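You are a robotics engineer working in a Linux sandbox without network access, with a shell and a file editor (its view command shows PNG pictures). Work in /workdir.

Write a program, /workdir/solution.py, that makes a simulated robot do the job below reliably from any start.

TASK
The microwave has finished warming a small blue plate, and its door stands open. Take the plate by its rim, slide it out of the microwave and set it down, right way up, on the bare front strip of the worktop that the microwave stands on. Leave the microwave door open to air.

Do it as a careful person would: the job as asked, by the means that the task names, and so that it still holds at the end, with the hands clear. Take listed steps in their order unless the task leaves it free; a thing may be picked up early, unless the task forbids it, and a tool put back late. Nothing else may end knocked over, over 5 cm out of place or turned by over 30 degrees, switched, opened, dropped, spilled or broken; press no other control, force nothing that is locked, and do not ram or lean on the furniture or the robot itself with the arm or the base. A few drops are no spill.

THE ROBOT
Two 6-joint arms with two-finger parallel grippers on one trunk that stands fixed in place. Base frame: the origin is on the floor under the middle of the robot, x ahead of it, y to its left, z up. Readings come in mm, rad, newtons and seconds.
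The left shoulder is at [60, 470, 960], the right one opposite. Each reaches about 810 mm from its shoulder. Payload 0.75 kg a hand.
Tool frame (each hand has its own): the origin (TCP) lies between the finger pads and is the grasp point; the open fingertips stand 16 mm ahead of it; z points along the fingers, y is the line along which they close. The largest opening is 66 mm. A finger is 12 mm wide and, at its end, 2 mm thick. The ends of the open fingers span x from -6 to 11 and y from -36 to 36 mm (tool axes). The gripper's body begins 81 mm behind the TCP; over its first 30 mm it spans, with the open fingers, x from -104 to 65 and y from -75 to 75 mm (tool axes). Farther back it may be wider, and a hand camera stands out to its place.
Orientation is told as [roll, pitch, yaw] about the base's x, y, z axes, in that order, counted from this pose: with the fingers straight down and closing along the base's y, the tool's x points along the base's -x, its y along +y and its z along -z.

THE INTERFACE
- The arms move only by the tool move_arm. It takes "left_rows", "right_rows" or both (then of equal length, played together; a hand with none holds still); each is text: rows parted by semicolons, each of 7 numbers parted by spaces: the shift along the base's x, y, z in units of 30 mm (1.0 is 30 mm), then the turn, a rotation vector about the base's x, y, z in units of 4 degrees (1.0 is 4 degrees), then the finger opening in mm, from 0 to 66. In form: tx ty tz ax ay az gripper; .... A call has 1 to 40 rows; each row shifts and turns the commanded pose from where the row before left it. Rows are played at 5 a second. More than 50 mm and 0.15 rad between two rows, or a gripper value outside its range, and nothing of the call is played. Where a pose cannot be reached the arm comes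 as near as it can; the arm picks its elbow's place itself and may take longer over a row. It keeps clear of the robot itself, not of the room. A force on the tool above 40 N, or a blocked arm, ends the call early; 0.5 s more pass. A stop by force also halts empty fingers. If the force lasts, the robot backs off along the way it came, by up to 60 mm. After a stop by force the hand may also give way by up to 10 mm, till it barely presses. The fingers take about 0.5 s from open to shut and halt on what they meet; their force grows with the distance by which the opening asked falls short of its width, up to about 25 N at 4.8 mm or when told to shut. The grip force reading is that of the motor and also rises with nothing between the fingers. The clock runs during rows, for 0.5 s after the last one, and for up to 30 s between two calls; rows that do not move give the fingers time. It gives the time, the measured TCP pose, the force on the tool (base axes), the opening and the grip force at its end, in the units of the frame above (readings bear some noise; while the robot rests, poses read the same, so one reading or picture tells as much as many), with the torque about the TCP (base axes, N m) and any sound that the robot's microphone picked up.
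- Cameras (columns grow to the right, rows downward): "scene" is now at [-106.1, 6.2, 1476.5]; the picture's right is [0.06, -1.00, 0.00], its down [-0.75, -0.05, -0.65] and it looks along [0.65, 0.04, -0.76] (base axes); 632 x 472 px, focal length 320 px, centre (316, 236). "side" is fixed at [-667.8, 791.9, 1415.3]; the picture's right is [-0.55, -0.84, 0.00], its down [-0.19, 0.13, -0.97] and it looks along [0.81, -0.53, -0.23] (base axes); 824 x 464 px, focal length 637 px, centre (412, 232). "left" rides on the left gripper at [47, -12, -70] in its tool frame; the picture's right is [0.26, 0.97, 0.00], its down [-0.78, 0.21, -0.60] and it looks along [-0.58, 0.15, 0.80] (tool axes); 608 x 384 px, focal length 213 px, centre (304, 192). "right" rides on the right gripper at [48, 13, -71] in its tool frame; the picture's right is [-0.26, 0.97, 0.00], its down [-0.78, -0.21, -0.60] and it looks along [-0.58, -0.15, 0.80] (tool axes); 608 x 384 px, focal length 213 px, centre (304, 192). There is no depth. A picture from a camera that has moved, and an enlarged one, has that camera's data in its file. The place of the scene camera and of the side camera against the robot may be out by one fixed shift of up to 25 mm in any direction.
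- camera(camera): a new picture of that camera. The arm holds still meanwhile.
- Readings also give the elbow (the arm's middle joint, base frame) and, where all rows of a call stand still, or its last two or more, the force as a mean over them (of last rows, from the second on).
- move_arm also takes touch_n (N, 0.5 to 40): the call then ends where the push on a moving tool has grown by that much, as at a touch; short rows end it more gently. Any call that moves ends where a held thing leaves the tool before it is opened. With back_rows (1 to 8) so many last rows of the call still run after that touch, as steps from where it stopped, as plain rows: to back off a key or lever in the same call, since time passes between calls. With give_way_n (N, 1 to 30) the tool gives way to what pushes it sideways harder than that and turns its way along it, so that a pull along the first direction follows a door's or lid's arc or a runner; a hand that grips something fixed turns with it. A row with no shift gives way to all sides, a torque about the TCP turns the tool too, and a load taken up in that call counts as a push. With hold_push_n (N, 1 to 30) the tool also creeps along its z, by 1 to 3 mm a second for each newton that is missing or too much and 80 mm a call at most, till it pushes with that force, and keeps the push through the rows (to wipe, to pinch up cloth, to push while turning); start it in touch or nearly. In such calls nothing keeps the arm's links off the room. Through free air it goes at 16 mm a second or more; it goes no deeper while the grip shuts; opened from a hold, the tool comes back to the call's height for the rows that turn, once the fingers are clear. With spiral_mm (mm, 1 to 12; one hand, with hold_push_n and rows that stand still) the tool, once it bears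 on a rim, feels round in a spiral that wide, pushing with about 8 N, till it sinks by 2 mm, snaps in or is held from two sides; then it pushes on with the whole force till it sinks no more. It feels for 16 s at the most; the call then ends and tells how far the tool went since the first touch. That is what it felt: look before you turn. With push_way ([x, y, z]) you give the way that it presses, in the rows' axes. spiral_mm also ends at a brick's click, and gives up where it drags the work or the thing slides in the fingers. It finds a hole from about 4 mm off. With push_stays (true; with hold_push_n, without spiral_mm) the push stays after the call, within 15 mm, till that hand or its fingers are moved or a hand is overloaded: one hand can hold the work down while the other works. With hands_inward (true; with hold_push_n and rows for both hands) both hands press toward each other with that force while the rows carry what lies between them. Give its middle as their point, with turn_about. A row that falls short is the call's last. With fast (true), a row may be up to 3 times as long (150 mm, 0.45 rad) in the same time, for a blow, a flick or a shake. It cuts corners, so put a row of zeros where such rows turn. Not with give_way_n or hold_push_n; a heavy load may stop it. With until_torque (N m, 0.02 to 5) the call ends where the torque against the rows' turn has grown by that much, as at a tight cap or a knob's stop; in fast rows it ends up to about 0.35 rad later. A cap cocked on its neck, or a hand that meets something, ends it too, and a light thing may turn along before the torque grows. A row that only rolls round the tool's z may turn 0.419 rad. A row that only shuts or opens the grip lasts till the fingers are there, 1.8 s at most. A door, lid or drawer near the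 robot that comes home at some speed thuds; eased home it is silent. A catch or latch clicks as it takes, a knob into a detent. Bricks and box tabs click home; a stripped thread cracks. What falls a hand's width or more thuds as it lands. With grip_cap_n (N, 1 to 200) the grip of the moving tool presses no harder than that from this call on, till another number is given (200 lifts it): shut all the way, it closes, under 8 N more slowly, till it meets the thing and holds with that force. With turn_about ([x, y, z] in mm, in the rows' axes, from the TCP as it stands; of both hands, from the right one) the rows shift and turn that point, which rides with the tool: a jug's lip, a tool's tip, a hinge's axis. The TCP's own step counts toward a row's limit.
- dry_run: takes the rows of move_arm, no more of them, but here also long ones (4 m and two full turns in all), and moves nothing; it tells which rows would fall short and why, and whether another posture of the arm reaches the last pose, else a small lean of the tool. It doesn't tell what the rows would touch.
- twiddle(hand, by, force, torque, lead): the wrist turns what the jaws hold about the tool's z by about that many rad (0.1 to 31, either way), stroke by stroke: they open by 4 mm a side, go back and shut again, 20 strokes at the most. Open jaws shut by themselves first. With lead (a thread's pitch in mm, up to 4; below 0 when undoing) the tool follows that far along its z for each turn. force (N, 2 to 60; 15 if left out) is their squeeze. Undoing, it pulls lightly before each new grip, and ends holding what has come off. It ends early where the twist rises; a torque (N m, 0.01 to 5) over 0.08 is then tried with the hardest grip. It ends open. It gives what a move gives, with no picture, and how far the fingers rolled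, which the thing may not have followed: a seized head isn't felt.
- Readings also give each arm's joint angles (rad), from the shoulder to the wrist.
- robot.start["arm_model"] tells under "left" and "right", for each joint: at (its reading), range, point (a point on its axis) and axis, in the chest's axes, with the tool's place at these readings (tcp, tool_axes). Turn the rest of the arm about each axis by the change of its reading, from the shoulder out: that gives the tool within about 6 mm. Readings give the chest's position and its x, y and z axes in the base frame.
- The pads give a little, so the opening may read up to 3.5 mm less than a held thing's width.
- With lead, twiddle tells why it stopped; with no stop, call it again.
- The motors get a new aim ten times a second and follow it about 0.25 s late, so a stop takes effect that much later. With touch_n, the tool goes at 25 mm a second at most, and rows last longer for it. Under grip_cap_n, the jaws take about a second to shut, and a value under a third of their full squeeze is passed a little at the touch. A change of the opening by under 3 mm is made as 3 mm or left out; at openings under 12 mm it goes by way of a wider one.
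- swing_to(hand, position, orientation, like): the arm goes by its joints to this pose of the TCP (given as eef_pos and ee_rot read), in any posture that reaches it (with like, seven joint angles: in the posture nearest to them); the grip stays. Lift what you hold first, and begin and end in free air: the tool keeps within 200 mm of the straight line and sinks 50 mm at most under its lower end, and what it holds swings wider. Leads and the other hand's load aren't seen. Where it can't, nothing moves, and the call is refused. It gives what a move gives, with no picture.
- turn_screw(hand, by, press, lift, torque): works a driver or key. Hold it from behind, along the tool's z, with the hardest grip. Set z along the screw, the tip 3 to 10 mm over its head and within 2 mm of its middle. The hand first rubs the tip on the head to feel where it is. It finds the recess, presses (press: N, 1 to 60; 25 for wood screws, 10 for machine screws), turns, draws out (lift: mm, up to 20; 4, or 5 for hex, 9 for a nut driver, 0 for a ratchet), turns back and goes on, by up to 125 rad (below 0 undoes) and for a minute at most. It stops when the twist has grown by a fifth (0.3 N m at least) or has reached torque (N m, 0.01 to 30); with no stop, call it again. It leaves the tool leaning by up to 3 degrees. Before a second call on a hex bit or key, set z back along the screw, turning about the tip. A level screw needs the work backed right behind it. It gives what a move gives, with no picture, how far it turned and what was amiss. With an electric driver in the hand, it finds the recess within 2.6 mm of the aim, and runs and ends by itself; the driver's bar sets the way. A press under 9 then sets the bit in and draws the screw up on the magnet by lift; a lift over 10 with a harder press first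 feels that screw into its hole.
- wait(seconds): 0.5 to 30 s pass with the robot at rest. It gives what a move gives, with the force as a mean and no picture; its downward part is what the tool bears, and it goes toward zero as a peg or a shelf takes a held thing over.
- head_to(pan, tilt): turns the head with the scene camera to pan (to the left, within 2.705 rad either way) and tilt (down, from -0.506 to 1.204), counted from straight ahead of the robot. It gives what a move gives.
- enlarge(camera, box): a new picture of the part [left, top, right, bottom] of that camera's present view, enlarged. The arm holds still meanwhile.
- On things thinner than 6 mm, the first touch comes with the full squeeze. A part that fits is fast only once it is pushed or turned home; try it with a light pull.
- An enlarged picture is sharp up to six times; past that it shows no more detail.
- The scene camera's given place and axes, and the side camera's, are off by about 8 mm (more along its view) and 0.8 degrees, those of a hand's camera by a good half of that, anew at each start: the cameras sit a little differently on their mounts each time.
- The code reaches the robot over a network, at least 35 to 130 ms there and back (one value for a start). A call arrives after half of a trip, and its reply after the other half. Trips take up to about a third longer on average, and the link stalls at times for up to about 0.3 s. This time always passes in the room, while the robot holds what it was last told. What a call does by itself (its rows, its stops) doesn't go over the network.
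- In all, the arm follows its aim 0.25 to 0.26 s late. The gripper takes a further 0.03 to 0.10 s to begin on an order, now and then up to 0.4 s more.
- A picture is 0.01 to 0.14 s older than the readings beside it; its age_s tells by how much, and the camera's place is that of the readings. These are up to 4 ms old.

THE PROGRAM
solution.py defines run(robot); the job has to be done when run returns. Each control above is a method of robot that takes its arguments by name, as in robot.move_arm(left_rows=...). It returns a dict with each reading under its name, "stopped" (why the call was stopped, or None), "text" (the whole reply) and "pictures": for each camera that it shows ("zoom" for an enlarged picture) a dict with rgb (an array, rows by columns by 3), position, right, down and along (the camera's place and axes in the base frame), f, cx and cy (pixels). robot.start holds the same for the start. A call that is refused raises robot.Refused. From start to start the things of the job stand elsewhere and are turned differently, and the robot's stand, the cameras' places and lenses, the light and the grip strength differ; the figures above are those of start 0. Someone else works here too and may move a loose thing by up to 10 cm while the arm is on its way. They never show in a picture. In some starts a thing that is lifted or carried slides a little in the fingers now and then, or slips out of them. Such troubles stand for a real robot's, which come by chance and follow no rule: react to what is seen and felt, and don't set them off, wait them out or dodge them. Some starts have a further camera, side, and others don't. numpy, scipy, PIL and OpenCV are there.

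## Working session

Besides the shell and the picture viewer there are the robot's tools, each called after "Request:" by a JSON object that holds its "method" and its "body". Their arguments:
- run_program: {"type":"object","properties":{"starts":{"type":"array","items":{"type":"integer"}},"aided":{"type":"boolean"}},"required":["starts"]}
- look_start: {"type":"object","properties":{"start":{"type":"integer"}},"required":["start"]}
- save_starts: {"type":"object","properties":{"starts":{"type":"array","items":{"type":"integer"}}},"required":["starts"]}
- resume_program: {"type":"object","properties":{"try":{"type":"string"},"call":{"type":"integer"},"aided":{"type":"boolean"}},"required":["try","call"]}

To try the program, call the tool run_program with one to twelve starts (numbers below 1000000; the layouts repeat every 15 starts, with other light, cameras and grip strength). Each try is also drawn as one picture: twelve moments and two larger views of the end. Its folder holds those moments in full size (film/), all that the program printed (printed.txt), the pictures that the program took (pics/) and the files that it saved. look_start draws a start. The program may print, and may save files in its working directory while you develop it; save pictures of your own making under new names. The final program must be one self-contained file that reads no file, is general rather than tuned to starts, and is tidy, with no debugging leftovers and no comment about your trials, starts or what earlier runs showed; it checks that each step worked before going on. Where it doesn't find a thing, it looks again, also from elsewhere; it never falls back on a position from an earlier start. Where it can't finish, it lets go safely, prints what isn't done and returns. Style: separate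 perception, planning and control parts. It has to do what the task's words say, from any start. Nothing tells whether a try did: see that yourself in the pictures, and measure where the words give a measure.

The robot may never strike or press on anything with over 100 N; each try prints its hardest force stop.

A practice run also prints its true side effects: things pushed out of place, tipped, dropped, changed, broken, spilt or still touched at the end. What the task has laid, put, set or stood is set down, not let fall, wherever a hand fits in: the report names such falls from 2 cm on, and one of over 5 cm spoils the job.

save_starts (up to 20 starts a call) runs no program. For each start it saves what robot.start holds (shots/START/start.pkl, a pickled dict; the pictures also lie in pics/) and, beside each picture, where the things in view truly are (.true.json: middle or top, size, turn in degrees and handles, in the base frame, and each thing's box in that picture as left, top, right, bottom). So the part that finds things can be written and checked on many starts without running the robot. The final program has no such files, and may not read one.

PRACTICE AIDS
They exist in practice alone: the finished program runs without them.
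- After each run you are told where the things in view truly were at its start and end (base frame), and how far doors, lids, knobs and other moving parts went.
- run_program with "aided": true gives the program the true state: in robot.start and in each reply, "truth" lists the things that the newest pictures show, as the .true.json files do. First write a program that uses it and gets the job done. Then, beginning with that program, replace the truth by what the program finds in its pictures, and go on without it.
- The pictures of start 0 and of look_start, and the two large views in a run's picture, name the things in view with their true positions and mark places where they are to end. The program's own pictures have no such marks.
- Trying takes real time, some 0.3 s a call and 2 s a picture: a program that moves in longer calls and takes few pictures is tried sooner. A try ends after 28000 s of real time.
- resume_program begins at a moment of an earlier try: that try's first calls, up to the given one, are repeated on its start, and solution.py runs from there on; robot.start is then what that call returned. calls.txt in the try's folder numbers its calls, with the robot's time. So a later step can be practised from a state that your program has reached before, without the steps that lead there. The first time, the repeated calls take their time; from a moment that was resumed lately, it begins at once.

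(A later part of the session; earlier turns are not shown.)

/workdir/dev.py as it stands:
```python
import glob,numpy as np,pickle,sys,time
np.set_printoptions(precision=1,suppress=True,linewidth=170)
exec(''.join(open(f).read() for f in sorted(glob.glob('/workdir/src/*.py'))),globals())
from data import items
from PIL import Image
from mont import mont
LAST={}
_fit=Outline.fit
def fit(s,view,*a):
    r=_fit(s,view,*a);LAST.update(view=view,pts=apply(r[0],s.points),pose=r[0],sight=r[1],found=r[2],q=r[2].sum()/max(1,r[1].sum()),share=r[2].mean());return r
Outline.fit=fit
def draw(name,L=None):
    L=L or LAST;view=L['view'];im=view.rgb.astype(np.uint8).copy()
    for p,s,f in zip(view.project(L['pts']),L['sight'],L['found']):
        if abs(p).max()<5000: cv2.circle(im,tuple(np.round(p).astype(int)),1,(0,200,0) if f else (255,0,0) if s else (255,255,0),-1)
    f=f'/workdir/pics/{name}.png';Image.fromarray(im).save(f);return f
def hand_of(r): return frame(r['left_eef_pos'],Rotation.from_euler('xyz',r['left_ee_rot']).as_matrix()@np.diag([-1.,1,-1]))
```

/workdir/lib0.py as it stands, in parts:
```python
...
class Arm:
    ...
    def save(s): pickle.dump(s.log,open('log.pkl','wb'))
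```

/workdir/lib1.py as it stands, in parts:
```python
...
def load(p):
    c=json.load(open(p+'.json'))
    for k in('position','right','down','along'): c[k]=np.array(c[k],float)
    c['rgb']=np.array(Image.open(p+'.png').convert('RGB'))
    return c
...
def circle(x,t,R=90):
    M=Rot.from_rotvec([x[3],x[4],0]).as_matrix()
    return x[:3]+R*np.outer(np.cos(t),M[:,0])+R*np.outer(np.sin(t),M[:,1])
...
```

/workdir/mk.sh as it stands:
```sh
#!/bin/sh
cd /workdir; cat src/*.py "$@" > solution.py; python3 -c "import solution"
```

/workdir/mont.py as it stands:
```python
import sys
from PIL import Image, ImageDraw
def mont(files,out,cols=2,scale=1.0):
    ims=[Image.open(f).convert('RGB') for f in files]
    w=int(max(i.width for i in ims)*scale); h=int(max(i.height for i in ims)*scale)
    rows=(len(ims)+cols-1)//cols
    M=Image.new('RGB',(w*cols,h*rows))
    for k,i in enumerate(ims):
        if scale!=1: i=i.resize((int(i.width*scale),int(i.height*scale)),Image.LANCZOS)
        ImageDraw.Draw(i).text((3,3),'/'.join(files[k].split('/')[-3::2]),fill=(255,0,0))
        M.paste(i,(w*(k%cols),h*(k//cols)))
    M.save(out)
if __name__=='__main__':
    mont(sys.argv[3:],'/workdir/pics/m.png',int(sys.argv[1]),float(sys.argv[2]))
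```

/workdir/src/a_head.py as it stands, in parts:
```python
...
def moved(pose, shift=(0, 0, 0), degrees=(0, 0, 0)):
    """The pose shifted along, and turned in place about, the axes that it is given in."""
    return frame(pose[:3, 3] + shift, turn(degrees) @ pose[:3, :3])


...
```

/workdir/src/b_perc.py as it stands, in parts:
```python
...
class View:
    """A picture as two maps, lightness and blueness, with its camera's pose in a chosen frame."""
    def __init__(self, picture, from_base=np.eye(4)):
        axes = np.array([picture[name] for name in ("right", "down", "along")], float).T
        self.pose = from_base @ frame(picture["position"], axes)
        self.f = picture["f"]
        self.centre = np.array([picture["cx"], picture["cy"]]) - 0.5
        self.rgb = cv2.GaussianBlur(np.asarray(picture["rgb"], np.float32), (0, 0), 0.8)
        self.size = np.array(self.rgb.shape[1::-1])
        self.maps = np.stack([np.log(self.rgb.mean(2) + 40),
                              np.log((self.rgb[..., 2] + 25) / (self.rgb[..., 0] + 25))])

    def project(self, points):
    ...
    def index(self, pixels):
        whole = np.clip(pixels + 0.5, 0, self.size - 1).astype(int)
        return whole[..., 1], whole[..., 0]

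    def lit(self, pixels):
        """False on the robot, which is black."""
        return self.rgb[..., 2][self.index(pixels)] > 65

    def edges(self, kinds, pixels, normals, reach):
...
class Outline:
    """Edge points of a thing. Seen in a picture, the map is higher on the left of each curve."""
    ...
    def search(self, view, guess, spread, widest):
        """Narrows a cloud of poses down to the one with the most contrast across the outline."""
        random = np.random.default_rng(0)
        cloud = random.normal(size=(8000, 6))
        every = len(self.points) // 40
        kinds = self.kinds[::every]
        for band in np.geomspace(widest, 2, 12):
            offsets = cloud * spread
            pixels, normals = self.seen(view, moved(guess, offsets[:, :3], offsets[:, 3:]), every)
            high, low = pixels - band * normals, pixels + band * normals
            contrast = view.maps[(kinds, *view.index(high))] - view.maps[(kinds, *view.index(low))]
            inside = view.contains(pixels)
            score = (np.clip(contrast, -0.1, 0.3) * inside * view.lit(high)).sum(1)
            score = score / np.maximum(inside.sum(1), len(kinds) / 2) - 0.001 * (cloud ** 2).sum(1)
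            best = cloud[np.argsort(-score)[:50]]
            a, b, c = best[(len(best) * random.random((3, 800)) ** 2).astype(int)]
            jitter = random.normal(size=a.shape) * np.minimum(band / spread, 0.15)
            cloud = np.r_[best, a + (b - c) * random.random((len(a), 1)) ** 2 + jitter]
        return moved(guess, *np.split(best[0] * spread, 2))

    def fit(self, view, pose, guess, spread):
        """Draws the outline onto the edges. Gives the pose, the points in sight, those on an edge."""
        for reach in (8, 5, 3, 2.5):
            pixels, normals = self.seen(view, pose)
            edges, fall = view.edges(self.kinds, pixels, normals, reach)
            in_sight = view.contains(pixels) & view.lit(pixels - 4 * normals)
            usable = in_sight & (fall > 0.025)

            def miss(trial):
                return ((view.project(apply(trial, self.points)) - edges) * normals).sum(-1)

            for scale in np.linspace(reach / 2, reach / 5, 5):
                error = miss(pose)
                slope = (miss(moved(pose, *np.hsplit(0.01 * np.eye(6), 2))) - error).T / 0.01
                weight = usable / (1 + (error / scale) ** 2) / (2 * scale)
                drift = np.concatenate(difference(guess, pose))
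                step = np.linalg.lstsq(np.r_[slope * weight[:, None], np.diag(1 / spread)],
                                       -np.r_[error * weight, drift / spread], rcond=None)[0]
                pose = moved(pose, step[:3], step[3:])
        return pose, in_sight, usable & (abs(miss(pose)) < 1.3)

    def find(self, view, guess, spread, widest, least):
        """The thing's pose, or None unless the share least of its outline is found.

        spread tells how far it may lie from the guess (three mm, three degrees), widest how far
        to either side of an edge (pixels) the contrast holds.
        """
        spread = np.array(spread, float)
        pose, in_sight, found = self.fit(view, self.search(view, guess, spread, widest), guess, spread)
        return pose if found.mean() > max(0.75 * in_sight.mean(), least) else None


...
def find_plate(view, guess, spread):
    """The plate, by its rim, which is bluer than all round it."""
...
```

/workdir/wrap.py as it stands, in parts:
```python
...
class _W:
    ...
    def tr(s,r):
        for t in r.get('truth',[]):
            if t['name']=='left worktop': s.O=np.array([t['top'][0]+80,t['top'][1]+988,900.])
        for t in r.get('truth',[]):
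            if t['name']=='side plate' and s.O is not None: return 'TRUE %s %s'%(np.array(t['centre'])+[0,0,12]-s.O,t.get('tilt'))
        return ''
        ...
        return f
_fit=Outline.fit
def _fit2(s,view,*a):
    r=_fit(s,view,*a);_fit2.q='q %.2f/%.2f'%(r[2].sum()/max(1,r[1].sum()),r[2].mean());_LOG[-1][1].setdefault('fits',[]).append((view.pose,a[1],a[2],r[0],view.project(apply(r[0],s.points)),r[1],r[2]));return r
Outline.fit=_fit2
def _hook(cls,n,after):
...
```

```bash
cd /workdir && cat runs/013_start2/trace.txt
```

```text
   0 __init__ None
1 move 5 [ 207.2  580.9 1296.6   36.4   61.7  -22.4] F [ 2  5 16] g 40.0 0 q [0.01, 1.93]   TRUE [159. -14.  76.] 0
2 move 25 [ 251.8  499.6 1288.6    9.7   64.    -0.5] F [-3  1 -8] g 40.0 0 q [-0.01, 1.93]   TRUE [159. -14.  76.] 0
3 head 1 [ 251.8  499.4 1288.6    9.5   64.    -0.4] F [-4  2 -7] g 40.0 0 q [-0.01, 1.93]   TRUE [159. -14.  76.] 0
   6 survey [578.5 447.4 892.3] -231 84 []
   7 locate_plate [157.5 -14.7  77.3   0.2   0.1] q 1.00/1.00 TRUE [159. -14.  76.] 0
8 move 5 [-339.3  -17.9  404.9  -12.5   61.     0.2] F [3 1 0] g 40.0 0 q [-0.0, 1.92]   TRUE [159. -14.  76.] 0
9 move 11 [-127.8  -30.7  254.    -7.7   30.8    0. ] F [ 0 -2  7] g 40.0 0 q [-0.01, 0.51]   TRUE [159. -14.  76.] 0
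10 swin 1 [-110.1  -30.3  150.4   -1.8   15.1    0.3] F [1 3 8] g 40.0 0 q [0.5, -0.38]   TRUE [159. -14.  76.] 0
   11 locate_hand False [-110.1  -30.3  150.4   -1.8   15.1    0.3] q 0.71/0.71 mis [0. 0. 0. 0. 0. 0.] fing None TRUE [159. -14.  76.] 0
   11 grasp [ 9.8 26.  40. ]
12 move 9 [ 11.2 -38.9 112.5  10.   26.4  -0.7] F [-13   5   0] g 40.0 0 q [1.49, -0.39]   TRUE [159. -14.  76.] 0
13 move 1 [ 14.3 -39.  117.1  10.1  26.1   0.2] F [-8  1 -1] g 40.0 0 q [1.51, -0.39]   TRUE [159. -14.  76.] 0
   14 locate_plate [159.8 -13.9  76.    0.1  -0. ] q 0.77/0.60 TRUE [159. -14.  76.] 0
   15 locate_hand True [ 35.4 -40.5 113.9  11.9  25.9  -3.4] q 0.98/0.73 mis [-21.1   1.5   3.2  -3.6  -0.5   0. ] fing [-1.6  1.8  4.4] TRUE [159. -14.  76.] 0
16 move 2 [ 46.9 -32.7  91.5  10.   26.3  -0. ] F [-14   1   3] g 40.0 0 q [1.31, -0.33]   TRUE [159. -14.  76.] 0
   17 locate_plate [159.2 -14.1  76.3   0.1   0. ] q 0.83/0.69 TRUE [159. -14.  76.] 0
   18 locate_hand True [ 46.5 -32.1  89.5  10.1  26.2  -0.2] q 0.99/0.65 mis [-20.8   1.    5.1  -3.8  -0.5  -0. ] fing [-1.4  2.7  4.6] TRUE [159. -14.  76.] 0
19 move 4 [ 71.7 -29.6  87.3   9.8  25.8   0.2] F [-15   1   2] g 40.0 0 q [1.32, -0.31]   TRUE [159. -14.  76.] 0
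20 move 3 [ 87.9 -25.2  83.5   9.4  26.3   0.1] F [-15   3   3] g 40.0 0 q [1.36, -0.28]   TRUE [159. -14.  76.] 0
   21 locate_hand True [ 87.7 -23.2  83.9   9.4  26.2  -0.1] q 0.88/0.58 mis [-20.5  -1.1   4.8  -4.   -0.5  -0. ] fing [-1.4  2.7  4.6] TRUE [159. -14.  76.] 0
22 move 7 [ 88.8 -23.4  83.3   9.5  26.2  -0.2] F [-11   0   1] g 4.6 31 q [1.36, -0.28]   TRUE [166. -13.  79.] 4
   23 locate_held_plate False [167.8 -10.3  79.2   7.2   1. ] q 0.40/0.30 mis [-20.5  -1.1   4.8  -4.   -0.5  -0. ] TRUE [166. -13.  79.] 4
   23 place [-108.  -10.   24.] 13
24 move 5 [ 89.1 -24.5  91.9   9.2  19.7   0.2] F [12 -1 -4] g 4.6 31 q [0.95, -0.37]   TRUE [167. -13.  92.] 1
   25 locate_held_plate True [164.9 -13.7  94.5   1.    1.2] q 0.93/0.57 mis [-17.3   1.1   6.5  -3.1  -0.9   0. ] TRUE [167. -13.  92.] 1
26 move 2 [ 87.7 -24.   91.8   9.8  19.1  -0.2] F [-15   2   0] g 4.6 31 q [0.93, -0.4]   TRUE [169.  -9.  95.] 0
27 move 1 [ 89.7 -22.6  94.1   9.6  19.   -0.1] F [-6 -2 -7] g 4.6 30 q [0.93, -0.39]   TRUE [171.  -8.  98.] 0
   28 locate_held_plate True [168.5  -9.2  99.9   0.2  -0.2] q 0.96/0.66 mis [-17.3   1.    6.5  -3.2  -1.1   0. ] TRUE [171.  -8.  98.] 0
29 move 6 [ 20.9 -24.2  89.8   9.7  19.3  -0.1] F [17 -4 -7] g 4.6 32 q [0.83, -0.48]   TRUE [102. -10.  93.] 0
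   30 locate_held_plate True [ 99.6 -11.   95.1   0.4  -0. ] q 0.98/0.65 mis [-17.    1.2   6.7  -3.1  -1.1   0. ] TRUE [102. -10.  93.] 0
31 move 6 [-48.6 -26.1  94.3  11.3  18.5  -0.2] F [16 -3 -8] g 4.6 31 q [0.9, -0.6]   TRUE [33. -9. 99.] 1
32 move 1 [-50.  -25.4  90.4  11.6  18.9   0.3] F [ 1 -1  6] g 4.6 31 q [0.9, -0.6]   TRUE [32. -8. 94.] 0
   33 locate_held_plate True [27.  -9.4 97.1 -0.3  0.4] q 0.99/0.72 mis [-15.8   1.5   6.3  -3.   -1.    0. ] TRUE [32. -8. 94.] 0
34 move 6 [-116.   -27.3   91.7   11.7   18.8    0.2] F [16 -4 -9] g 4.6 31 q [1.0, -0.67]   TRUE [-33. -10.  95.] 0
35 move 1 [-118.3  -26.1   88.2   12.4   19.2   -0.2] F [2 2 6] g 4.6 31 q [1.01, -0.68]   TRUE [-35.  -8.  91.] 0
   36 locate_held_plate True [-42.1  -9.9  94.6  -0.1   0. ] q 0.97/0.75 mis [-13.8   2.4   6.   -2.8  -0.7   0. ] TRUE [-35.  -8.  91.] 0
37 move 6 [-185.4  -28.2   91.8   12.7   18.3    0.4] F [14 -6 -7] g 4.6 31 q [1.23, -0.8]   TRUE [-100.   -8.   96.] 1
38 move 1 [-187.   -28.1   87.2   13.4   19.2   -0.6] F [0 2 4] g 4.6 31 q [1.25, -0.8]   TRUE [-102.   -8.   90.] 1
   39 locate_held_plate True [-110.   -10.6   94.5    0.8   -0.5] q 0.92/0.72 mis [-12.8   3.1   3.8  -2.7  -1.2   0. ] TRUE [-102.   -8.   90.] 1
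>> touch_down
40 move 6 [-187.   -26.7   30.8   13.2   19.5   -0.2] F [ 1 -3  7] g 4.6 31 q [0.96, -0.96]   TRUE [-102.   -6.   30.] 1
   41 locate_held_plate False [-109.    -8.4   36.1    0.6   -0.1] q 0.51/0.36 mis [-12.8   3.1   3.8  -2.7  -1.2   0. ] TRUE [-102.   -6.   30.] 1
42 move 1 [-187.   -26.5   27.7   13.4   19.5   -0.3] F [ 3 -2  7] g 4.6 31 q [0.96, -0.97]   TRUE [-102.   -5.   27.] 1
43 move 1 [-187.1  -26.    24.9   13.3   19.3   -0.4] F [ 2 -1  8] g 4.6 31 q [0.94, -0.99]   TRUE [-101.   -5.   24.] 0
44 move 1 [-186.4  -25.6   23.7   13.4   18.9   -0.2] F [ 2 -1 10] g 4.6 32 q [0.93, -1.0]   TRUE [-101.   -4.   24.] 0
45 move 1 [-185.9  -25.8   23.5   13.4   18.2    0. ] F [ 1 -1 12] g 4.6 31 q [0.92, -1.02]   TRUE [-101.   -4.   25.] 1
46 move 1 [-185.4  -25.9   23.2   13.4   17.9    0.2] F [-3  0 17] g 4.6 31 q [0.92, -1.04]   TRUE [-100.   -5.   26.] 2
>> let_go
47 move 3 [-185.1  -25.8   23.8   13.1   17.5    0.6] F [-2 -2 18] g 13.6 0 q [0.9, -1.04]   TRUE [-100.   -5.   24.] 0
48 move 5 [-222.3  -36.5   32.8   12.8   18.2    0.6] F [ 10  -6 -10] g 15.7 0 q [1.14, -1.06]   TRUE [-100.   -5.   24.] 0
49 move 4 [-222.3  -33.5  105.3   13.2   17.3    0.3] F [ -1  -3 -12] g 15.7 0 q [1.43, -0.94]   TRUE [-100.   -5.   24.] 0
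   50 locate_plate [-103.7   -6.2   24.8   -1.2   -0.5] q 0.99/0.69 TRUE [-100.   -5.   24.] 0
cpu 4.0
```

```bash
cd /workdir && cat > show.py <<'E'
import sys,pickle,numpy as np,cv2
from PIL import Image
from mont import mont
fs=[]
for a in sys.argv[1:]:
    if not a.isdigit(): L=pickle.load(open(f'runs/{a}/log.pkl','rb'));n=a;continue
    r=L[int(a)][1];im=list(r['pictures'].values())[0]['rgb'].copy()
    for f in r.get('fits',[]):
        for p,s,ok in zip(*f[4:]):
            if abs(p).max()<5000: cv2.circle(im,tuple(np.round(p).astype(int)),1,(0,200,0) if ok else (255,0,0) if s else (255,255,0),-1)
    cv2.putText(im,f'{n} {a}',(5,40),0,.6,(255,0,255),2)
    fs.append(f'pics/v{len(fs)}.png');Image.fromarray(im).save(fs[-1])
c=min(3,len(fs)) if len(fs)!=4 else 4
mont(fs,'pics/m.png',c,1 if c<4 else .75)
E
python3 show.py 013_start2 11 14 21 23 39 41
```

```text
(no output)
```

View /workdir/pics/m.png

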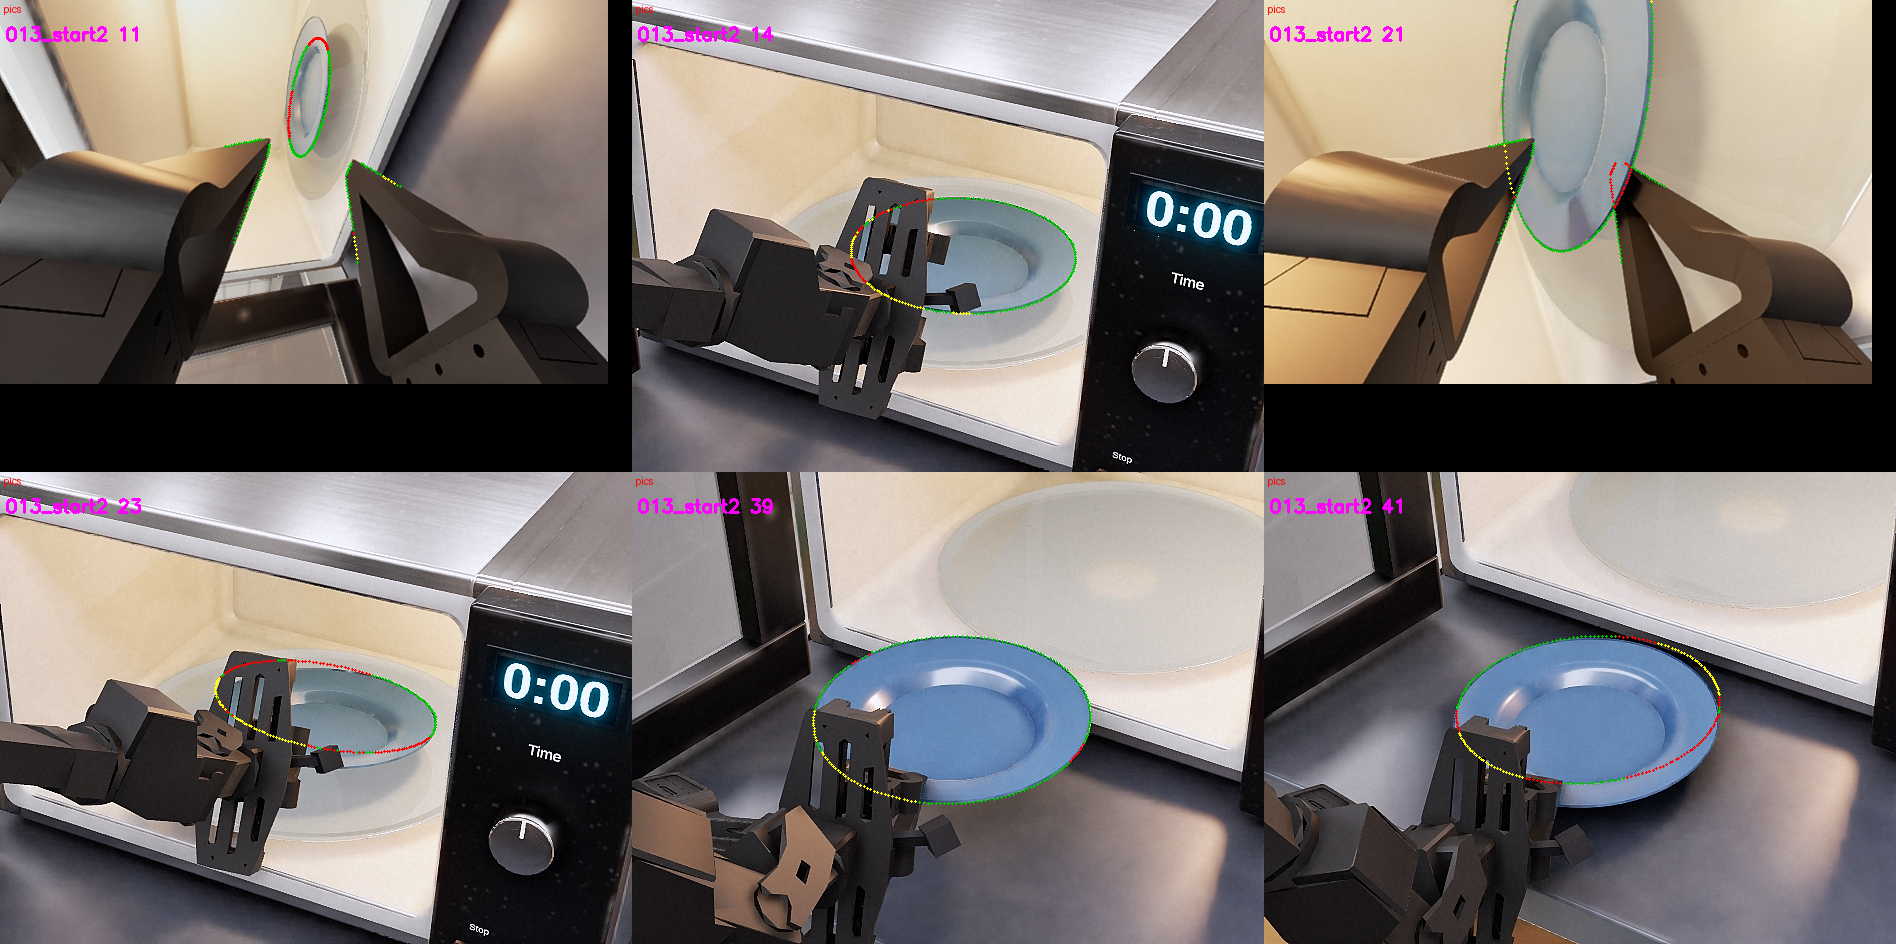

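View /workdir/runs/013_start2/film.png

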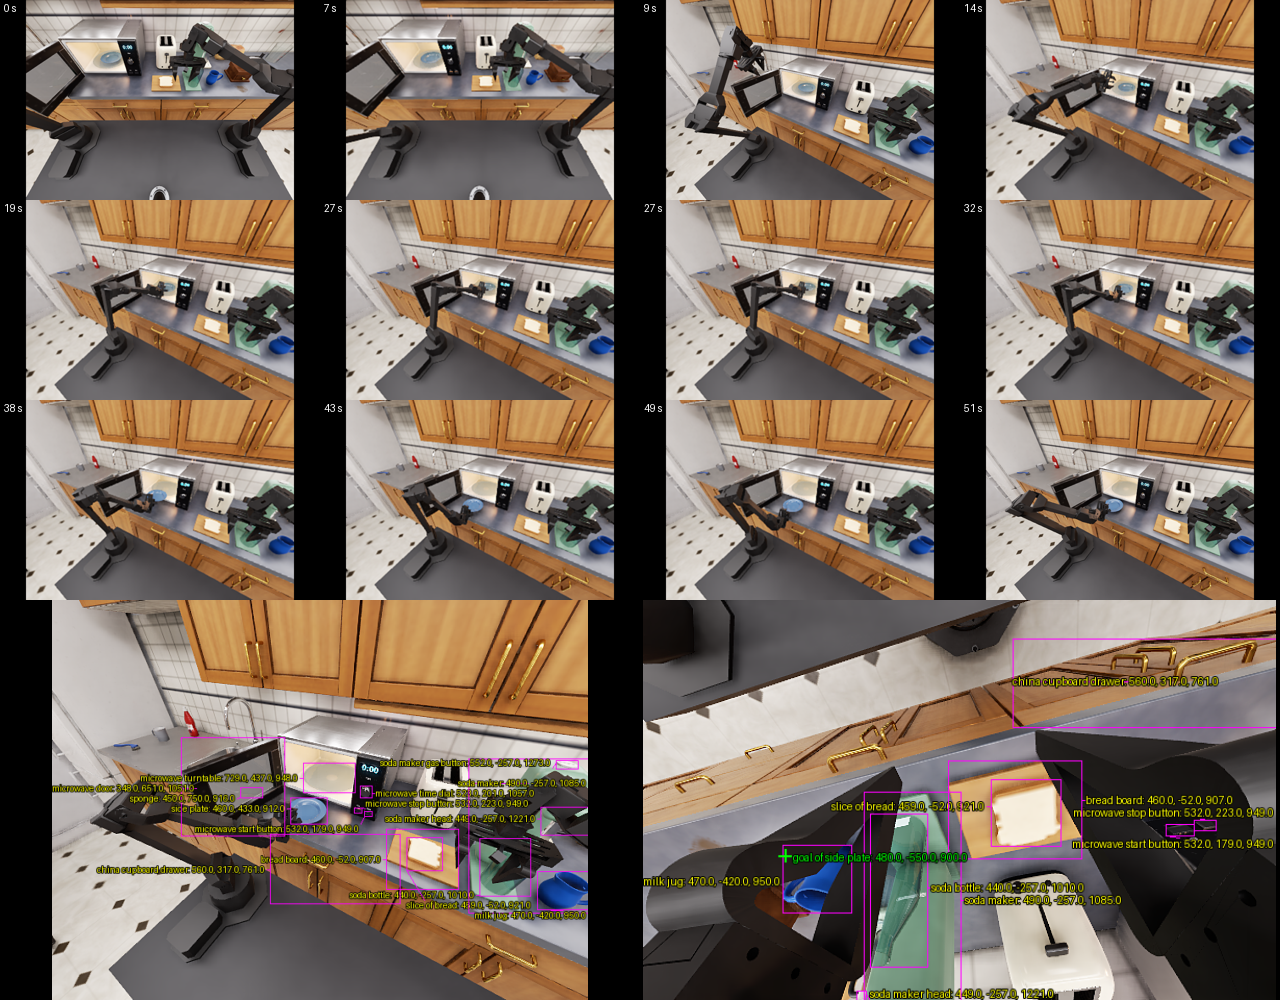

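```bash
cd /workdir && python3 - <<'E'
import json,pickle
L=pickle.load(open('runs/013_start2/log.pkl','rb'))
print([t for t in L[0][1]['truth'] if t['name'] in('left worktop','side plate')])
s=open('src/b_perc.py').read()
s=s.replace("""        self.maps = np.stack([np.log(self.rgb.mean(2) + 40),
                              np.log((self.rgb[..., 2] + 25) / (self.rgb[..., 0] + 25))])
""","""        self.maps = np.stack([np.log(self.rgb.mean(2) + 40), (self.rgb[..., 2] - self.rgb[..., 0]) / 140])
""")
s=s.replace('''        """False on the robot, which is black."""
        return self.rgb[..., 2][self.index(pixels)] > 65
''','''        """Which pixels of a row of bright ones are not hidden by the black robot."""
        values = self.rgb[..., 2][self.index(pixels)]
        return values > np.clip(0.7 * np.median(values, axis=-1, keepdims=True), 60, 100)
''')
s=s.replace('''        """Narrows a cloud of poses down to the one with the most contrast across the outline."""''','''        """Narrows down a cloud of poses by the contrast across the outline; yields each round's best."""''')
s=s.replace("""            a, b, c = best[""","""            yield moved(guess, *np.split(best[0] * spread, 2))
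            a, b, c = best[""")
s=s.replace("""        return moved(guess, *np.split(best[0] * spread, 2))
""","")
s=s.replace("""        pose, in_sight, found = self.fit(view, self.search(view, guess, spread, widest), guess, spread)
        return pose if found.mean() > max(0.75 * in_sight.mean(), least) else None
""","""        fits = [self.fit(view, pose, guess, spread) for pose in (guess, *self.search(view, guess, spread, widest))]
        pose, in_sight, found = self.best(view, fits, guess, spread)
        return pose if found.mean() > max(0.75 * in_sight.mean(), least) else None

    def best(self, view, fits, guess, spread):
        return max(fits, key=lambda fit: fit[2].sum() - 0.6 * fit[1].sum())
""")
s=s.replace("for reach in (8, 5, 3, 2.5):","for reach in (12, 8, 5, 3, 2.5):")
open('src/b_perc.py','w').write(s)
for f in ('dev.py','wrap.py'):
    s=open(f).read().replace('_fit=Outline.fit','_fit=Outline.best').replace('Outline.fit=','Outline.best=');open(f,'w').write(s)
E
cat > replay.py <<'E'
from dev import *
rng=np.random.default_rng(0);fs=[];N=int(sys.argv[1])
for d in sorted(sum([glob.glob('runs/'+a) for a in sys.argv[2:]],[])):
    L=pickle.load(open(d+'/log.pkl','rb'));O=None;out=[]
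    for i,(n,r) in enumerate(L):
        P=None
        for t in r.get('truth',[]):
            if t['name']=='left worktop': O=np.array([t['top'][0]+80,t['top'][1]+988,900.])
        for t in r.get('truth',[]):
            if t['name']=='side plate': P=np.array(t['centre'])+[0,0,12]-O
        for vp,g,sp,pose,px,*_ in r.get('fits',[]):
            if sp[5]>0.02: continue
            v=View(list(r['pictures'].values())[0]);v.pose=vp;X=[];Q=[]
            for k in range(N):
                x=find_plate(v,moved(g,*np.split(rng.normal(size=6)*sp*.5*(k>0),2)),sp[:5]);X.append(LAST['pose'][:3,3]);Q.append(LAST['q'])
                if Q[-1]==min(Q): W=dict(LAST)
            e='' if P is None or n=='camera' else '(%d,%d,%d)'%tuple(np.round(X[0]-P))
            bad=min(Q)<.8 or np.ptp(X,axis=0).max()>4
            if bad or len(sys.argv)<4 and '*' not in sys.argv[2] or (e and norm(X[0]-P)>5): out.append(f'{i}{n[0]}:{min(Q):.2f}/{W["share"]:.2f}/{np.ptp(X,axis=0).max():.0f}{e}')
            if bad: fs.append(draw(f'{d[5:]}_{i}',W))
    print(d[5:],*out)
if fs: mont(fs[:6],'pics/m.png',3,1)
E
python3 replay.py 4 013_start2; ./mk.sh wrap.py
```

```text
[{'name': 'side plate', 'centre': [719.0, 424.0, 964.0], 'size': [180.0, 180.0, 24.0], 'yaw': 76.0, 'tilt': 0, 'foot_top_z': [952.0, 976.0]}, {'name': 'left worktop', 'top': [480.0, -550.0, 900.0], 'size': [2300.0, 260.0], 'yaw': -90.0}]
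013_start2 7e:1.00/1.00/1(-2,-1,2) 11c:1.00/1.00/0 14e:0.89/0.58/2(1,0,0) 15c:0.98/0.71/0 17e:0.88/0.63/2(1,0,0) 18c:0.99/0.62/0 21c:0.99/0.65/0 23e:0.98/0.52/7(1,0,1) 25e:0.91/0.55/3(-2,-1,3) 28e:0.96/0.64/0(-4,-2,3) 30e:0.96/0.64/1(-3,-1,2) 33e:0.98/0.71/2(-4,-1,3) 36e:0.99/0.75/0(-5,-1,3) 39e:1.00/0.76/0(-6,-2,3) 41e:0.99/0.79/1(-8,-3,5) 50e:0.99/0.68/1(-4,0,1)
```

Request:
{"method": "run_program", "body": {"starts": [0,1,3,4,5,7], "aided": true}}

```text
start 0: the program ran to its end; ended at 59 s after 51 calls; force stops 1, the hardest at 40 N; side effects: none; picture: runs/014_start0/film.png
truly, at the start (base frame, mm): side plate middle [718.0, 475.0, 964.0], turned 171.0 degrees; left worktop top [480.0, -550.0, 900.0], turned -90.0 degrees; microwave door middle [348.0, 652.0, 1051.0], turned to 100.0 degrees (shut 0.0, open 100.0); soda maker head middle [449.0, -290.0, 1220.0], slid to 1.8 (shut 0.0, open 78.0); soda bottle middle [440.0, -290.0, 1010.0], turned -90.0 degrees; slice of bread middle [459.0, -85.0, 921.0]; soda maker middle [490.0, -290.0, 1085.0], turned -90.0 degrees; bread board middle [460.0, -85.0, 907.0], turned -90.0 degrees; soda maker gas button middle [552.0, -290.0, 1273.0], slid to -0.0 (shut 0.0, open 3.0); milk jug middle [470.0, -420.0, 950.0], turned -90.0 degrees; sponge middle [450.0, 750.0, 916.0]; toaster browning dial middle [622.0, -120.0, 938.0], turned to 100.0 degrees (shut 0.0, open 250.0); toaster cancel button middle [625.0, -60.0, 938.0], slid to -0.0 (shut 0.0, open 2.0); microwave time dial middle [523.0, 202.0, 1057.0], turned to 0.0 degrees (shut 0.0, open 330.0); toaster lever middle [731.0, -90.0, 1026.0], slid to -0.0 (shut 0.0, open 76.0)
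truly, at the end (base frame, mm): side plate middle [461.0, 460.0, 912.0], turned 171.0 degrees; left worktop top [480.0, -550.0, 900.0], turned -90.0 degrees; soda maker head middle [449.0, -290.0, 1220.0], slid to 1.8 (shut 0.0, open 78.0); soda bottle middle [440.0, -290.0, 1010.0], turned -90.0 degrees; microwave door middle [348.0, 652.0, 1051.0], turned to 100.0 degrees (shut 0.0, open 100.0); microwave stop button middle [532.0, 224.0, 949.0], slid to -0.0 (shut 0.0, open 2.0); china cupboard drawer middle [560.0, 317.0, 761.0], slid to 0.0 (shut 0.0, open 414.0); slice of bread middle [459.0, -85.0, 921.0]; soda maker middle [490.0, -290.0, 1085.0], turned -90.0 degrees; bread board middle [460.0, -85.0, 907.0], turned -90.0 degrees; microwave start button middle [532.0, 180.0, 949.0], slid to -0.0 (shut 0.0, open 2.0); microwave time dial middle [523.0, 202.0, 1057.0], turned to 0.0 degrees (shut 0.0, open 330.0); soda maker gas button middle [552.0, -290.0, 1273.0], slid to -0.0 (shut 0.0, open 3.0); sponge middle [450.0, 750.0, 916.0]; milk jug middle [470.0, -420.0, 950.0], turned -90.0 degrees; microwave turntable middle [728.0, 438.0, 948.0], turned to -0.1 degrees (shut 0.0, open 90.0)
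truly, parts that move: microwave door turns from 0 (shut) to 100 (open) degrees: 100 at the start, 100 to 100 on the way, 100 at the end; soda maker head slides from 0 (shut) to 78 (open) mm: 1.8 at the start, 1.8 to 1.8 on the way, 1.8 at the end; soda maker gas button slides from 0 (shut) to 3 (open) mm: -0 at the start, -0 to -0 on the way, -0 at the end; toaster browning dial turns from 0 (shut) to 250 (open) degrees: 100 at the start, 100 to 100 on the way, 100 at the end; toaster cancel button slides from 0 (shut) to 2 (open) mm: -0 at the start, -0 to -0 on the way, -0 at the end; microwave time dial turns from 0 (shut) to 330 (open) degrees: 0 at the start, 0 to 0 on the way, 0 at the end; toaster lever slides from 0 (shut) to 76 (open) mm: -0 at the start, -0 to -0 on the way, -0 at the end; microwave stop button slides from 0 (shut) to 2 (open) mm: -0 at the start, -0 to -0 on the way, -0 at the end
"solution.py", line 486, in accept
    raise Setback(f"the arm was stopped: {reading['stopped']}")
<run_path>.Setback: the arm was stopped: stopped in row 1 (left hand): the force on the tool passed its limit at 40 N (the readings are from after the stop); the commanded pose is now the measured one

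start 1: the program ran to its end; ended at 61 s after 54 calls; force stops 0; side effects: none; picture: runs/014_start1/film.png
truly, at the start (base frame, mm): side plate middle [727.0, 441.0, 964.0], turned 138.0 degrees; left worktop top [480.0, -550.0, 900.0], turned -90.0 degrees; soda maker head middle [449.0, -236.0, 1221.0], slid to 0.5 (shut 0.0, open 78.0); soda bottle middle [440.0, -236.0, 1010.0], turned -90.0 degrees; microwave time dial middle [523.0, 202.0, 1057.0], turned to 0.0 degrees (shut 0.0, open 330.0); slice of bread middle [459.0, -31.0, 921.0]; bread board middle [460.0, -31.0, 907.0], turned -90.0 degrees; soda maker middle [490.0, -236.0, 1085.0], turned -90.0 degrees; microwave start button middle [532.0, 180.0, 949.0], slid to -0.0 (shut 0.0, open 2.0); microwave stop button middle [532.0, 224.0, 949.0], slid to -0.0 (shut 0.0, open 2.0); soda maker gas button middle [552.0, -236.0, 1273.0], slid to -0.0 (shut 0.0, open 3.0); toaster cancel button middle [625.0, -6.0, 938.0], slid to -0.0 (shut 0.0, open 2.0); milk jug middle [470.0, -420.0, 950.0], turned -90.0 degrees; toaster browning dial middle [622.0, -66.0, 938.0], turned to 100.0 degrees (shut 0.0, open 250.0)
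truly, at the end (base frame, mm): side plate middle [462.0, 439.0, 912.0], turned 144.0 degrees; left worktop top [480.0, -550.0, 900.0], turned -90.0 degrees; soda maker head middle [449.0, -236.0, 1221.0], slid to 0.5 (shut 0.0, open 78.0); soda bottle middle [440.0, -236.0, 1010.0], turned -90.0 degrees; microwave door middle [348.0, 652.0, 1051.0], turned to 100.0 degrees (shut 0.0, open 100.0); microwave stop button middle [532.0, 224.0, 949.0], slid to -0.0 (shut 0.0, open 2.0); microwave time dial middle [523.0, 202.0, 1057.0], turned to 0.0 degrees (shut 0.0, open 330.0); microwave start button middle [532.0, 180.0, 949.0], slid to -0.0 (shut 0.0, open 2.0); slice of bread middle [459.0, -31.0, 921.0]; bread board middle [460.0, -31.0, 907.0], turned -90.0 degrees; soda maker middle [490.0, -236.0, 1085.0], turned -90.0 degrees; china cupboard drawer middle [560.0, 317.0, 761.0], slid to 0.0 (shut 0.0, open 414.0); soda maker gas button middle [552.0, -236.0, 1273.0], slid to -0.0 (shut 0.0, open 3.0); sponge middle [450.0, 750.0, 916.0]; microwave turntable middle [728.0, 438.0, 948.0], turned to 0.0 degrees (shut 0.0, open 90.0); milk jug middle [470.0, -420.0, 950.0], turned -90.0 degrees
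truly, parts that move: soda maker head slides from 0 (shut) to 78 (open) mm: 0.5 at the start, 0.5 to 0.5 on the way, 0.5 at the end; microwave time dial turns from 0 (shut) to 330 (open) degrees: 0 at the start, 0 to 0 on the way, 0 at the end; microwave start button slides from 0 (shut) to 2 (open) mm: -0 at the start, -0 to -0 on the way, -0 at the end; microwave stop button slides from 0 (shut) to 2 (open) mm: -0 at the start, -0 to -0 on the way, -0 at the end; soda maker gas button slides from 0 (shut) to 3 (open) mm: -0 at the start, -0 to -0 on the way, -0 at the end; toaster cancel button slides from 0 (shut) to 2 (open) mm: -0 at the start, -0 to -0 on the way, -0 at the end; toaster browning dial turns from 0 (shut) to 250 (open) degrees: 100 at the start, 100 to 100 on the way, 100 at the end; microwave door turns from 0 (shut) to 100 (open) degrees: 100 at the start, 100 to 100 on the way, 100 at the end
True

start 3: the program ran to its end; ended at 64 s after 62 calls; force stops 0; side effects: none; picture: runs/014_start3/film.png
truly, at the start (base frame, mm): side plate middle [716.0, 470.0, 964.0], turned 9.0 degrees; left worktop top [480.0, -550.0, 900.0], turned -90.0 degrees; microwave door middle [348.0, 652.0, 1051.0], turned to 100.0 degrees (shut 0.0, open 100.0); soda maker head middle [479.0, -190.0, 1221.0], slid to 0.6 (shut 0.0, open 78.0); soda bottle middle [470.0, -190.0, 1010.0], turned -90.0 degrees; soda maker middle [520.0, -190.0, 1085.0], turned -90.0 degrees; slice of bread middle [489.0, 15.0, 921.0]; bread board middle [490.0, 15.0, 907.0], turned -90.0 degrees; sponge middle [450.0, 750.0, 916.0]; soda maker gas button middle [582.0, -190.0, 1273.0], slid to -0.0 (shut 0.0, open 3.0); milk jug middle [470.0,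 -420.0, 950.0], turned -90.0 degrees; microwave time dial middle [523.0, 202.0, 1057.0], turned to 0.0 degrees (shut 0.0, open 330.0)
truly, at the end (base frame, mm): side plate middle [462.0, 418.0, 912.0], turned 6.0 degrees; left worktop top [480.0, -550.0, 900.0], turned -90.0 degrees; microwave door middle [348.0, 652.0, 1051.0], turned to 100.0 degrees (shut 0.0, open 100.0); soda maker head middle [479.0, -190.0, 1221.0], slid to 0.6 (shut 0.0, open 78.0); microwave stop button middle [532.0, 224.0, 949.0], slid to -0.0 (shut 0.0, open 2.0); soda bottle middle [470.0, -190.0, 1010.0], turned -90.0 degrees; microwave time dial middle [523.0, 202.0, 1057.0], turned to 0.0 degrees (shut 0.0, open 330.0); microwave start button middle [532.0, 180.0, 949.0], slid to -0.0 (shut 0.0, open 2.0); china cupboard drawer middle [560.0, 317.0, 761.0], slid to 0.0 (shut 0.0, open 414.0); soda maker middle [520.0, -190.0, 1085.0], turned -90.0 degrees; slice of bread middle [489.0, 15.0, 921.0]; bread board middle [490.0, 15.0, 907.0], turned -90.0 degrees; soda maker gas button middle [582.0, -190.0, 1273.0], slid to -0.0 (shut 0.0, open 3.0); sponge middle [450.0, 750.0, 916.0]; microwave turntable middle [728.0, 438.0, 948.0], turned to 0.1 degrees (shut 0.0, open 90.0); milk jug middle [470.0, -420.0, 950.0], turned -90.0 degrees
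truly, parts that move: microwave door turns from 0 (shut) to 100 (open) degrees: 100 at the start, 100 to 100 on the way, 100 at the end; soda maker head slides from 0 (shut) to 78 (open) mm: 0.6 at the start, 0.6 to 0.6 on the way, 0.6 at the end; soda maker gas button slides from 0 (shut) to 3 (open) mm: -0 at the start, -0 to -0 on the way, -0 at the end; microwave time dial turns from 0 (shut) to 330 (open) degrees: 0 at the start, 0 to 0 on the way, 0 at the end; microwave stop button slides from 0 (shut) to 2 (open) mm: -0 at the start, -0 to -0 on the way, -0 at the end; microwave start button slides from 0 (shut) to 2 (open) mm: -0 at the start, -0 to -0 on the way, -0 at the end; microwave turntable turns from 0 (shut) to 90 (open) degrees: -0 at the start, -0 to 0.1 on the way, 0.1 at the end; china cupboard drawer slides from 0 (shut) to 414 (open) mm: 0 at the start, 0 to 0 on the way, 0 at the end
True

start 4: the program ran to its end; ended at 63 s after 52 calls; force stops 0; side effects: none; picture: runs/014_start4/film.png
truly, at the start (base frame, mm): side plate middle [683.0, 474.0, 964.0], turned -75.0 degrees; left worktop top [430.0, -550.0, 900.0], turned -90.0 degrees; microwave door middle [298.0, 652.0, 1051.0], turned to 100.0 degrees (shut 0.0, open 100.0); milk jug middle [420.0, -420.0, 950.0], turned -90.0 degrees; soda maker head middle [344.0, -190.0, 1221.0], slid to 0.5 (shut 0.0, open 78.0); hand coffee mill crank middle [500.0, -702.0, 1077.0], turned to -0.0 degrees (shut 0.0, open 360.0); soda maker middle [385.0, -190.0, 1085.0], turned -90.0 degrees; soda bottle middle [335.0, -190.0, 1010.0], turned -90.0 degrees; soda maker gas button middle [447.0, -190.0, 1273.0], slid to -0.0 (shut 0.0, open 3.0); hand coffee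 mill middle [500.0, -650.0, 977.0], turned -90.0 degrees; coffee mill drawer middle [490.0, -650.0, 931.0], slid to -0.0 (shut 0.0, open 75.0); sponge middle [400.0, 750.0, 916.0]; milk frother start button middle [622.0, -410.0, 927.0], slid to -0.0 (shut 0.0, open 3.0); frother jug middle [700.0, -431.0, 987.0], turned -90.0 degrees
truly, at the end (base frame, mm): side plate middle [413.0, 462.0, 912.0], turned -64.0 degrees; left worktop top [430.0, -550.0, 900.0], turned -90.0 degrees; microwave door middle [298.0, 652.0, 1051.0], turned to 100.0 degrees (shut 0.0, open 100.0); milk jug middle [420.0, -420.0, 950.0], turned -90.0 degrees; microwave stop button middle [482.0, 224.0, 949.0], slid to -0.0 (shut 0.0, open 2.0); microwave time dial middle [473.0, 202.0, 1057.0], turned to 0.0 degrees (shut 0.0, open 330.0); soda maker head middle [344.0, -190.0, 1221.0], slid to 0.5 (shut 0.0, open 78.0); microwave start button middle [482.0, 180.0, 949.0], slid to -0.0 (shut 0.0, open 2.0); hand coffee mill crank middle [500.0, -702.0, 1077.0], turned to -0.0 degrees (shut 0.0, open 360.0); soda maker middle [385.0, -190.0, 1085.0], turned -90.0 degrees; soda bottle middle [335.0, -190.0, 1010.0], turned -90.0 degrees; china cupboard drawer middle [510.0, 317.0, 761.0], slid to 0.0 (shut 0.0, open 414.0); soda maker gas button middle [447.0, -190.0, 1273.0], slid to -0.0 (shut 0.0, open 3.0); hand coffee mill middle [500.0, -650.0, 977.0], turned -90.0 degrees; coffee mill drawer middle [490.0, -650.0, 931.0], slid to -0.0 (shut 0.0, open 75.0); sponge middle [400.0, 750.0, 916.0]
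truly, parts that move: microwave door turns from 0 (shut) to 100 (open) degrees: 100 at the start, 100 to 100 on the way, 100 at the end; soda maker head slides from 0 (shut) to 78 (open) mm: 0.5 at the start, 0.5 to 0.5 on the way, 0.5 at the end; hand coffee mill crank turns from 0 (shut) to 360 (open) degrees: -0 at the start, -0 to -0 on the way, -0 at the end; soda maker gas button slides from 0 (shut) to 3 (open) mm: -0 at the start, -0 to -0 on the way, -0 at the end; coffee mill drawer slides from 0 (shut) to 75 (open) mm: -0 at the start, -0 to -0 on the way, -0 at the end; milk frother start button slides from 0 (shut) to 3 (open) mm: -0 at the start, -0 to -0 on the way, -0 at the end; microwave time dial turns from 0 (shut) to 330 (open) degrees: 0 at the start, 0 to 0 on the way, 0 at the end; microwave stop button slides from 0 (shut) to 2 (open) mm: -0 at the start, -0 to -0 on the way, -0 at the end
True

start 5: the program ran to its end; ended at 54 s after 51 calls; force stops 1, the hardest at 42 N; side effects: none; picture: runs/014_start5/film.png
truly, at the start (base frame, mm): side plate middle [717.0, 456.0, 964.0], turned -62.0 degrees; left worktop top [480.0, -550.0, 900.0], turned -90.0 degrees; soda maker head middle [490.0, -190.0, 1221.0], slid to 0.5 (shut 0.0, open 78.0); soda bottle middle [481.0, -190.0, 1010.0], turned -90.0 degrees; microwave time dial middle [523.0, 202.0, 1057.0], turned to 0.0 degrees (shut 0.0, open 330.0); slice of bread middle [500.0, 15.0, 921.0]; bread board middle [501.0, 15.0, 907.0], turned -90.0 degrees; microwave start button middle [532.0, 180.0, 949.0], slid to -0.0 (shut 0.0, open 2.0); microwave stop button middle [532.0, 224.0, 949.0], slid to -0.0 (shut 0.0, open 2.0); soda maker middle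 [531.0, -190.0, 1085.0], turned -90.0 degrees; soda maker gas button middle [593.0, -190.0, 1273.0], slid to -0.0 (shut 0.0, open 3.0); milk jug middle [470.0, -420.0, 950.0], turned -90.0 degrees; toaster cancel button middle [666.0, 40.0, 938.0], slid to -0.0 (shut 0.0, open 2.0); toaster browning dial middle [663.0, -20.0, 938.0], turned to 100.0 degrees (shut 0.0, open 250.0)
truly, at the end (base frame, mm): side plate middle [462.0, 456.0, 912.0], turned -55.0 degrees; left worktop top [480.0, -550.0, 900.0], turned -90.0 degrees; microwave stop button middle [532.0, 224.0, 949.0], slid to -0.0 (shut 0.0, open 2.0); china cupboard drawer middle [560.0, 317.0, 761.0], slid to 0.0 (shut 0.0, open 414.0); soda maker head middle [490.0, -190.0, 1221.0], slid to 0.5 (shut 0.0, open 78.0); microwave door middle [348.0, 652.0, 1051.0], turned to 100.0 degrees (shut 0.0, open 100.0); soda bottle middle [481.0, -190.0, 1010.0], turned -90.0 degrees; microwave start button middle [532.0, 180.0, 949.0], slid to -0.0 (shut 0.0, open 2.0); microwave time dial middle [523.0, 202.0, 1057.0], turned to 0.0 degrees (shut 0.0, open 330.0); sponge middle [450.0, 750.0, 916.0]; microwave turntable middle [728.0, 438.0, 948.0], turned to -0.0 degrees (shut 0.0, open 90.0); slice of bread middle [500.0, 15.0, 921.0]; soda maker middle [531.0, -190.0, 1085.0], turned -90.0 degrees; bread board middle [501.0, 15.0, 907.0], turned -90.0 degrees; milk jug middle [470.0, -420.0, 950.0], turned -90.0 degrees
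truly, parts that move: soda maker head slides from 0 (shut) to 78 (open) mm: 0.5 at the start, 0.5 to 0.5 on the way, 0.5 at the end; microwave time dial turns from 0 (shut) to 330 (open) degrees: 0 at the start, 0 to 0 on the way, 0 at the end; microwave start button slides from 0 (shut) to 2 (open) mm: -0 at the start, -0 to -0 on the way, -0 at the end; microwave stop button slides from 0 (shut) to 2 (open) mm: -0 at the start, -0 to -0 on the way, -0 at the end; soda maker gas button slides from 0 (shut) to 3 (open) mm: -0 at the start, -0 to -0 on the way, -0 at the end; toaster cancel button slides from 0 (shut) to 2 (open) mm: -0 at the start, -0 to -0 on the way, -0 at the end; toaster browning dial turns from 0 (shut) to 250 (open) degrees: 100 at the start, 100 to 100 on the way, 100 at the end; microwave door turns from 0 (shut) to 100 (open) degrees: 100 at the start, 100 to 100 on the way, 100 at the end
"solution.py", line 486, in accept
    raise Setback(f"the arm was stopped: {reading['stopped']}")
<run_path>.Setback: the arm was stopped: stopped in row 1 (left hand): the force on the tool passed its limit at 42 N (the readings are from after the stop); the commanded pose is now the measured one

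start 7: the program ran to its end; ended at 55 s after 50 calls; force stops 0; side effects: none; picture: runs/014_start7/film.png
truly, at the start (base frame, mm): side plate middle [668.0, 499.0, 964.0], turned -90.0 degrees; left worktop top [430.0, -500.0, 900.0], turned -90.0 degrees; microwave door middle [298.0, 702.0, 1051.0], turned to 100.0 degrees (shut 0.0, open 100.0); soda maker head middle [399.0, -228.0, 1221.0], slid to 0.5 (shut 0.0, open 78.0); soda bottle middle [390.0, -228.0, 1010.0], turned -90.0 degrees; soda maker middle [440.0, -228.0, 1085.0], turned -90.0 degrees; slice of bread middle [409.0, -23.0, 921.0]; bread board middle [410.0, -23.0, 907.0], turned -90.0 degrees; soda maker gas button middle [502.0, -228.0, 1273.0], slid to -0.0 (shut 0.0, open 3.0); milk jug middle [420.0, -370.0, 950.0], turned -90.0 degrees; sponge middle [400.0, 800.0, 916.0]; toaster browning dial middle [572.0, -58.0, 938.0], turned to 100.0 degrees (shut 0.0, open 250.0); toaster cancel button middle [575.0, 2.0, 938.0], slid to -0.0 (shut 0.0, open 2.0); microwave time dial middle [473.0, 251.0, 1057.0], turned to 0.0 degrees (shut 0.0, open 330.0); toaster lever middle [681.0, -28.0, 1026.0], slid to -0.0 (shut 0.0, open 76.0); microwave start button middle [482.0, 229.0, 949.0], slid to -0.0 (shut 0.0, open 2.0)
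truly, at the end (base frame, mm): side plate middle [409.0, 458.0, 912.0], turned -82.0 degrees; left worktop top [430.0, -500.0, 900.0], turned -90.0 degrees; soda maker head middle [399.0, -228.0, 1221.0], slid to 0.5 (shut 0.0, open 78.0); soda bottle middle [390.0, -228.0, 1010.0], turned -90.0 degrees; microwave stop button middle [482.0, 273.0, 949.0], slid to -0.0 (shut 0.0, open 2.0); microwave time dial middle [473.0, 251.0, 1057.0], turned to 0.0 degrees (shut 0.0, open 330.0); soda maker middle [440.0, -228.0, 1085.0], turned -90.0 degrees; microwave start button middle [482.0, 229.0, 949.0], slid to -0.0 (shut 0.0, open 2.0); slice of bread middle [409.0, -23.0, 921.0]; bread board middle [410.0, -23.0, 907.0], turned -90.0 degrees; microwave door middle [298.0, 702.0, 1051.0], turned to 100.0 degrees (shut 0.0, open 100.0); soda maker gas button middle [502.0, -228.0, 1273.0], slid to -0.0 (shut 0.0, open 3.0); china cupboard drawer middle [510.0, 367.0, 761.0], slid to 0.0 (shut 0.0, open 414.0); milk jug middle [420.0, -370.0, 950.0], turned -90.0 degrees; toaster browning dial middle [572.0, -58.0, 938.0], turned to 100.0 degrees (shut 0.0, open 250.0); toaster cancel button middle [575.0, 2.0, 938.0], slid to -0.0 (shut 0.0, open 2.0)
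truly, parts that move: microwave door turns from 0 (shut) to 100 (open) degrees: 100 at the start, 100 to 100 on the way, 100 at the end; soda maker head slides from 0 (shut) to 78 (open) mm: 0.5 at the start, 0.5 to 0.5 on the way, 0.5 at the end; soda maker gas button slides from 0 (shut) to 3 (open) mm: -0 at the start, -0 to -0 on the way, -0 at the end; toaster browning dial turns from 0 (shut) to 250 (open) degrees: 100 at the start, 100 to 100 on the way, 100 at the end; toaster cancel button slides from 0 (shut) to 2 (open) mm: -0 at the start, -0 to -0 on the way, -0 at the end; microwave time dial turns from 0 (shut) to 330 (open) degrees: 0 at the start, 0 to 0 on the way, 0 at the end; toaster lever slides from 0 (shut) to 76 (open) mm: -0 at the start, -0 to -0 on the way, -0 at the end; microwave start button slides from 0 (shut) to 2 (open) mm: -0 at the start, -0 to -0 on the way, -0 at the end
True
```

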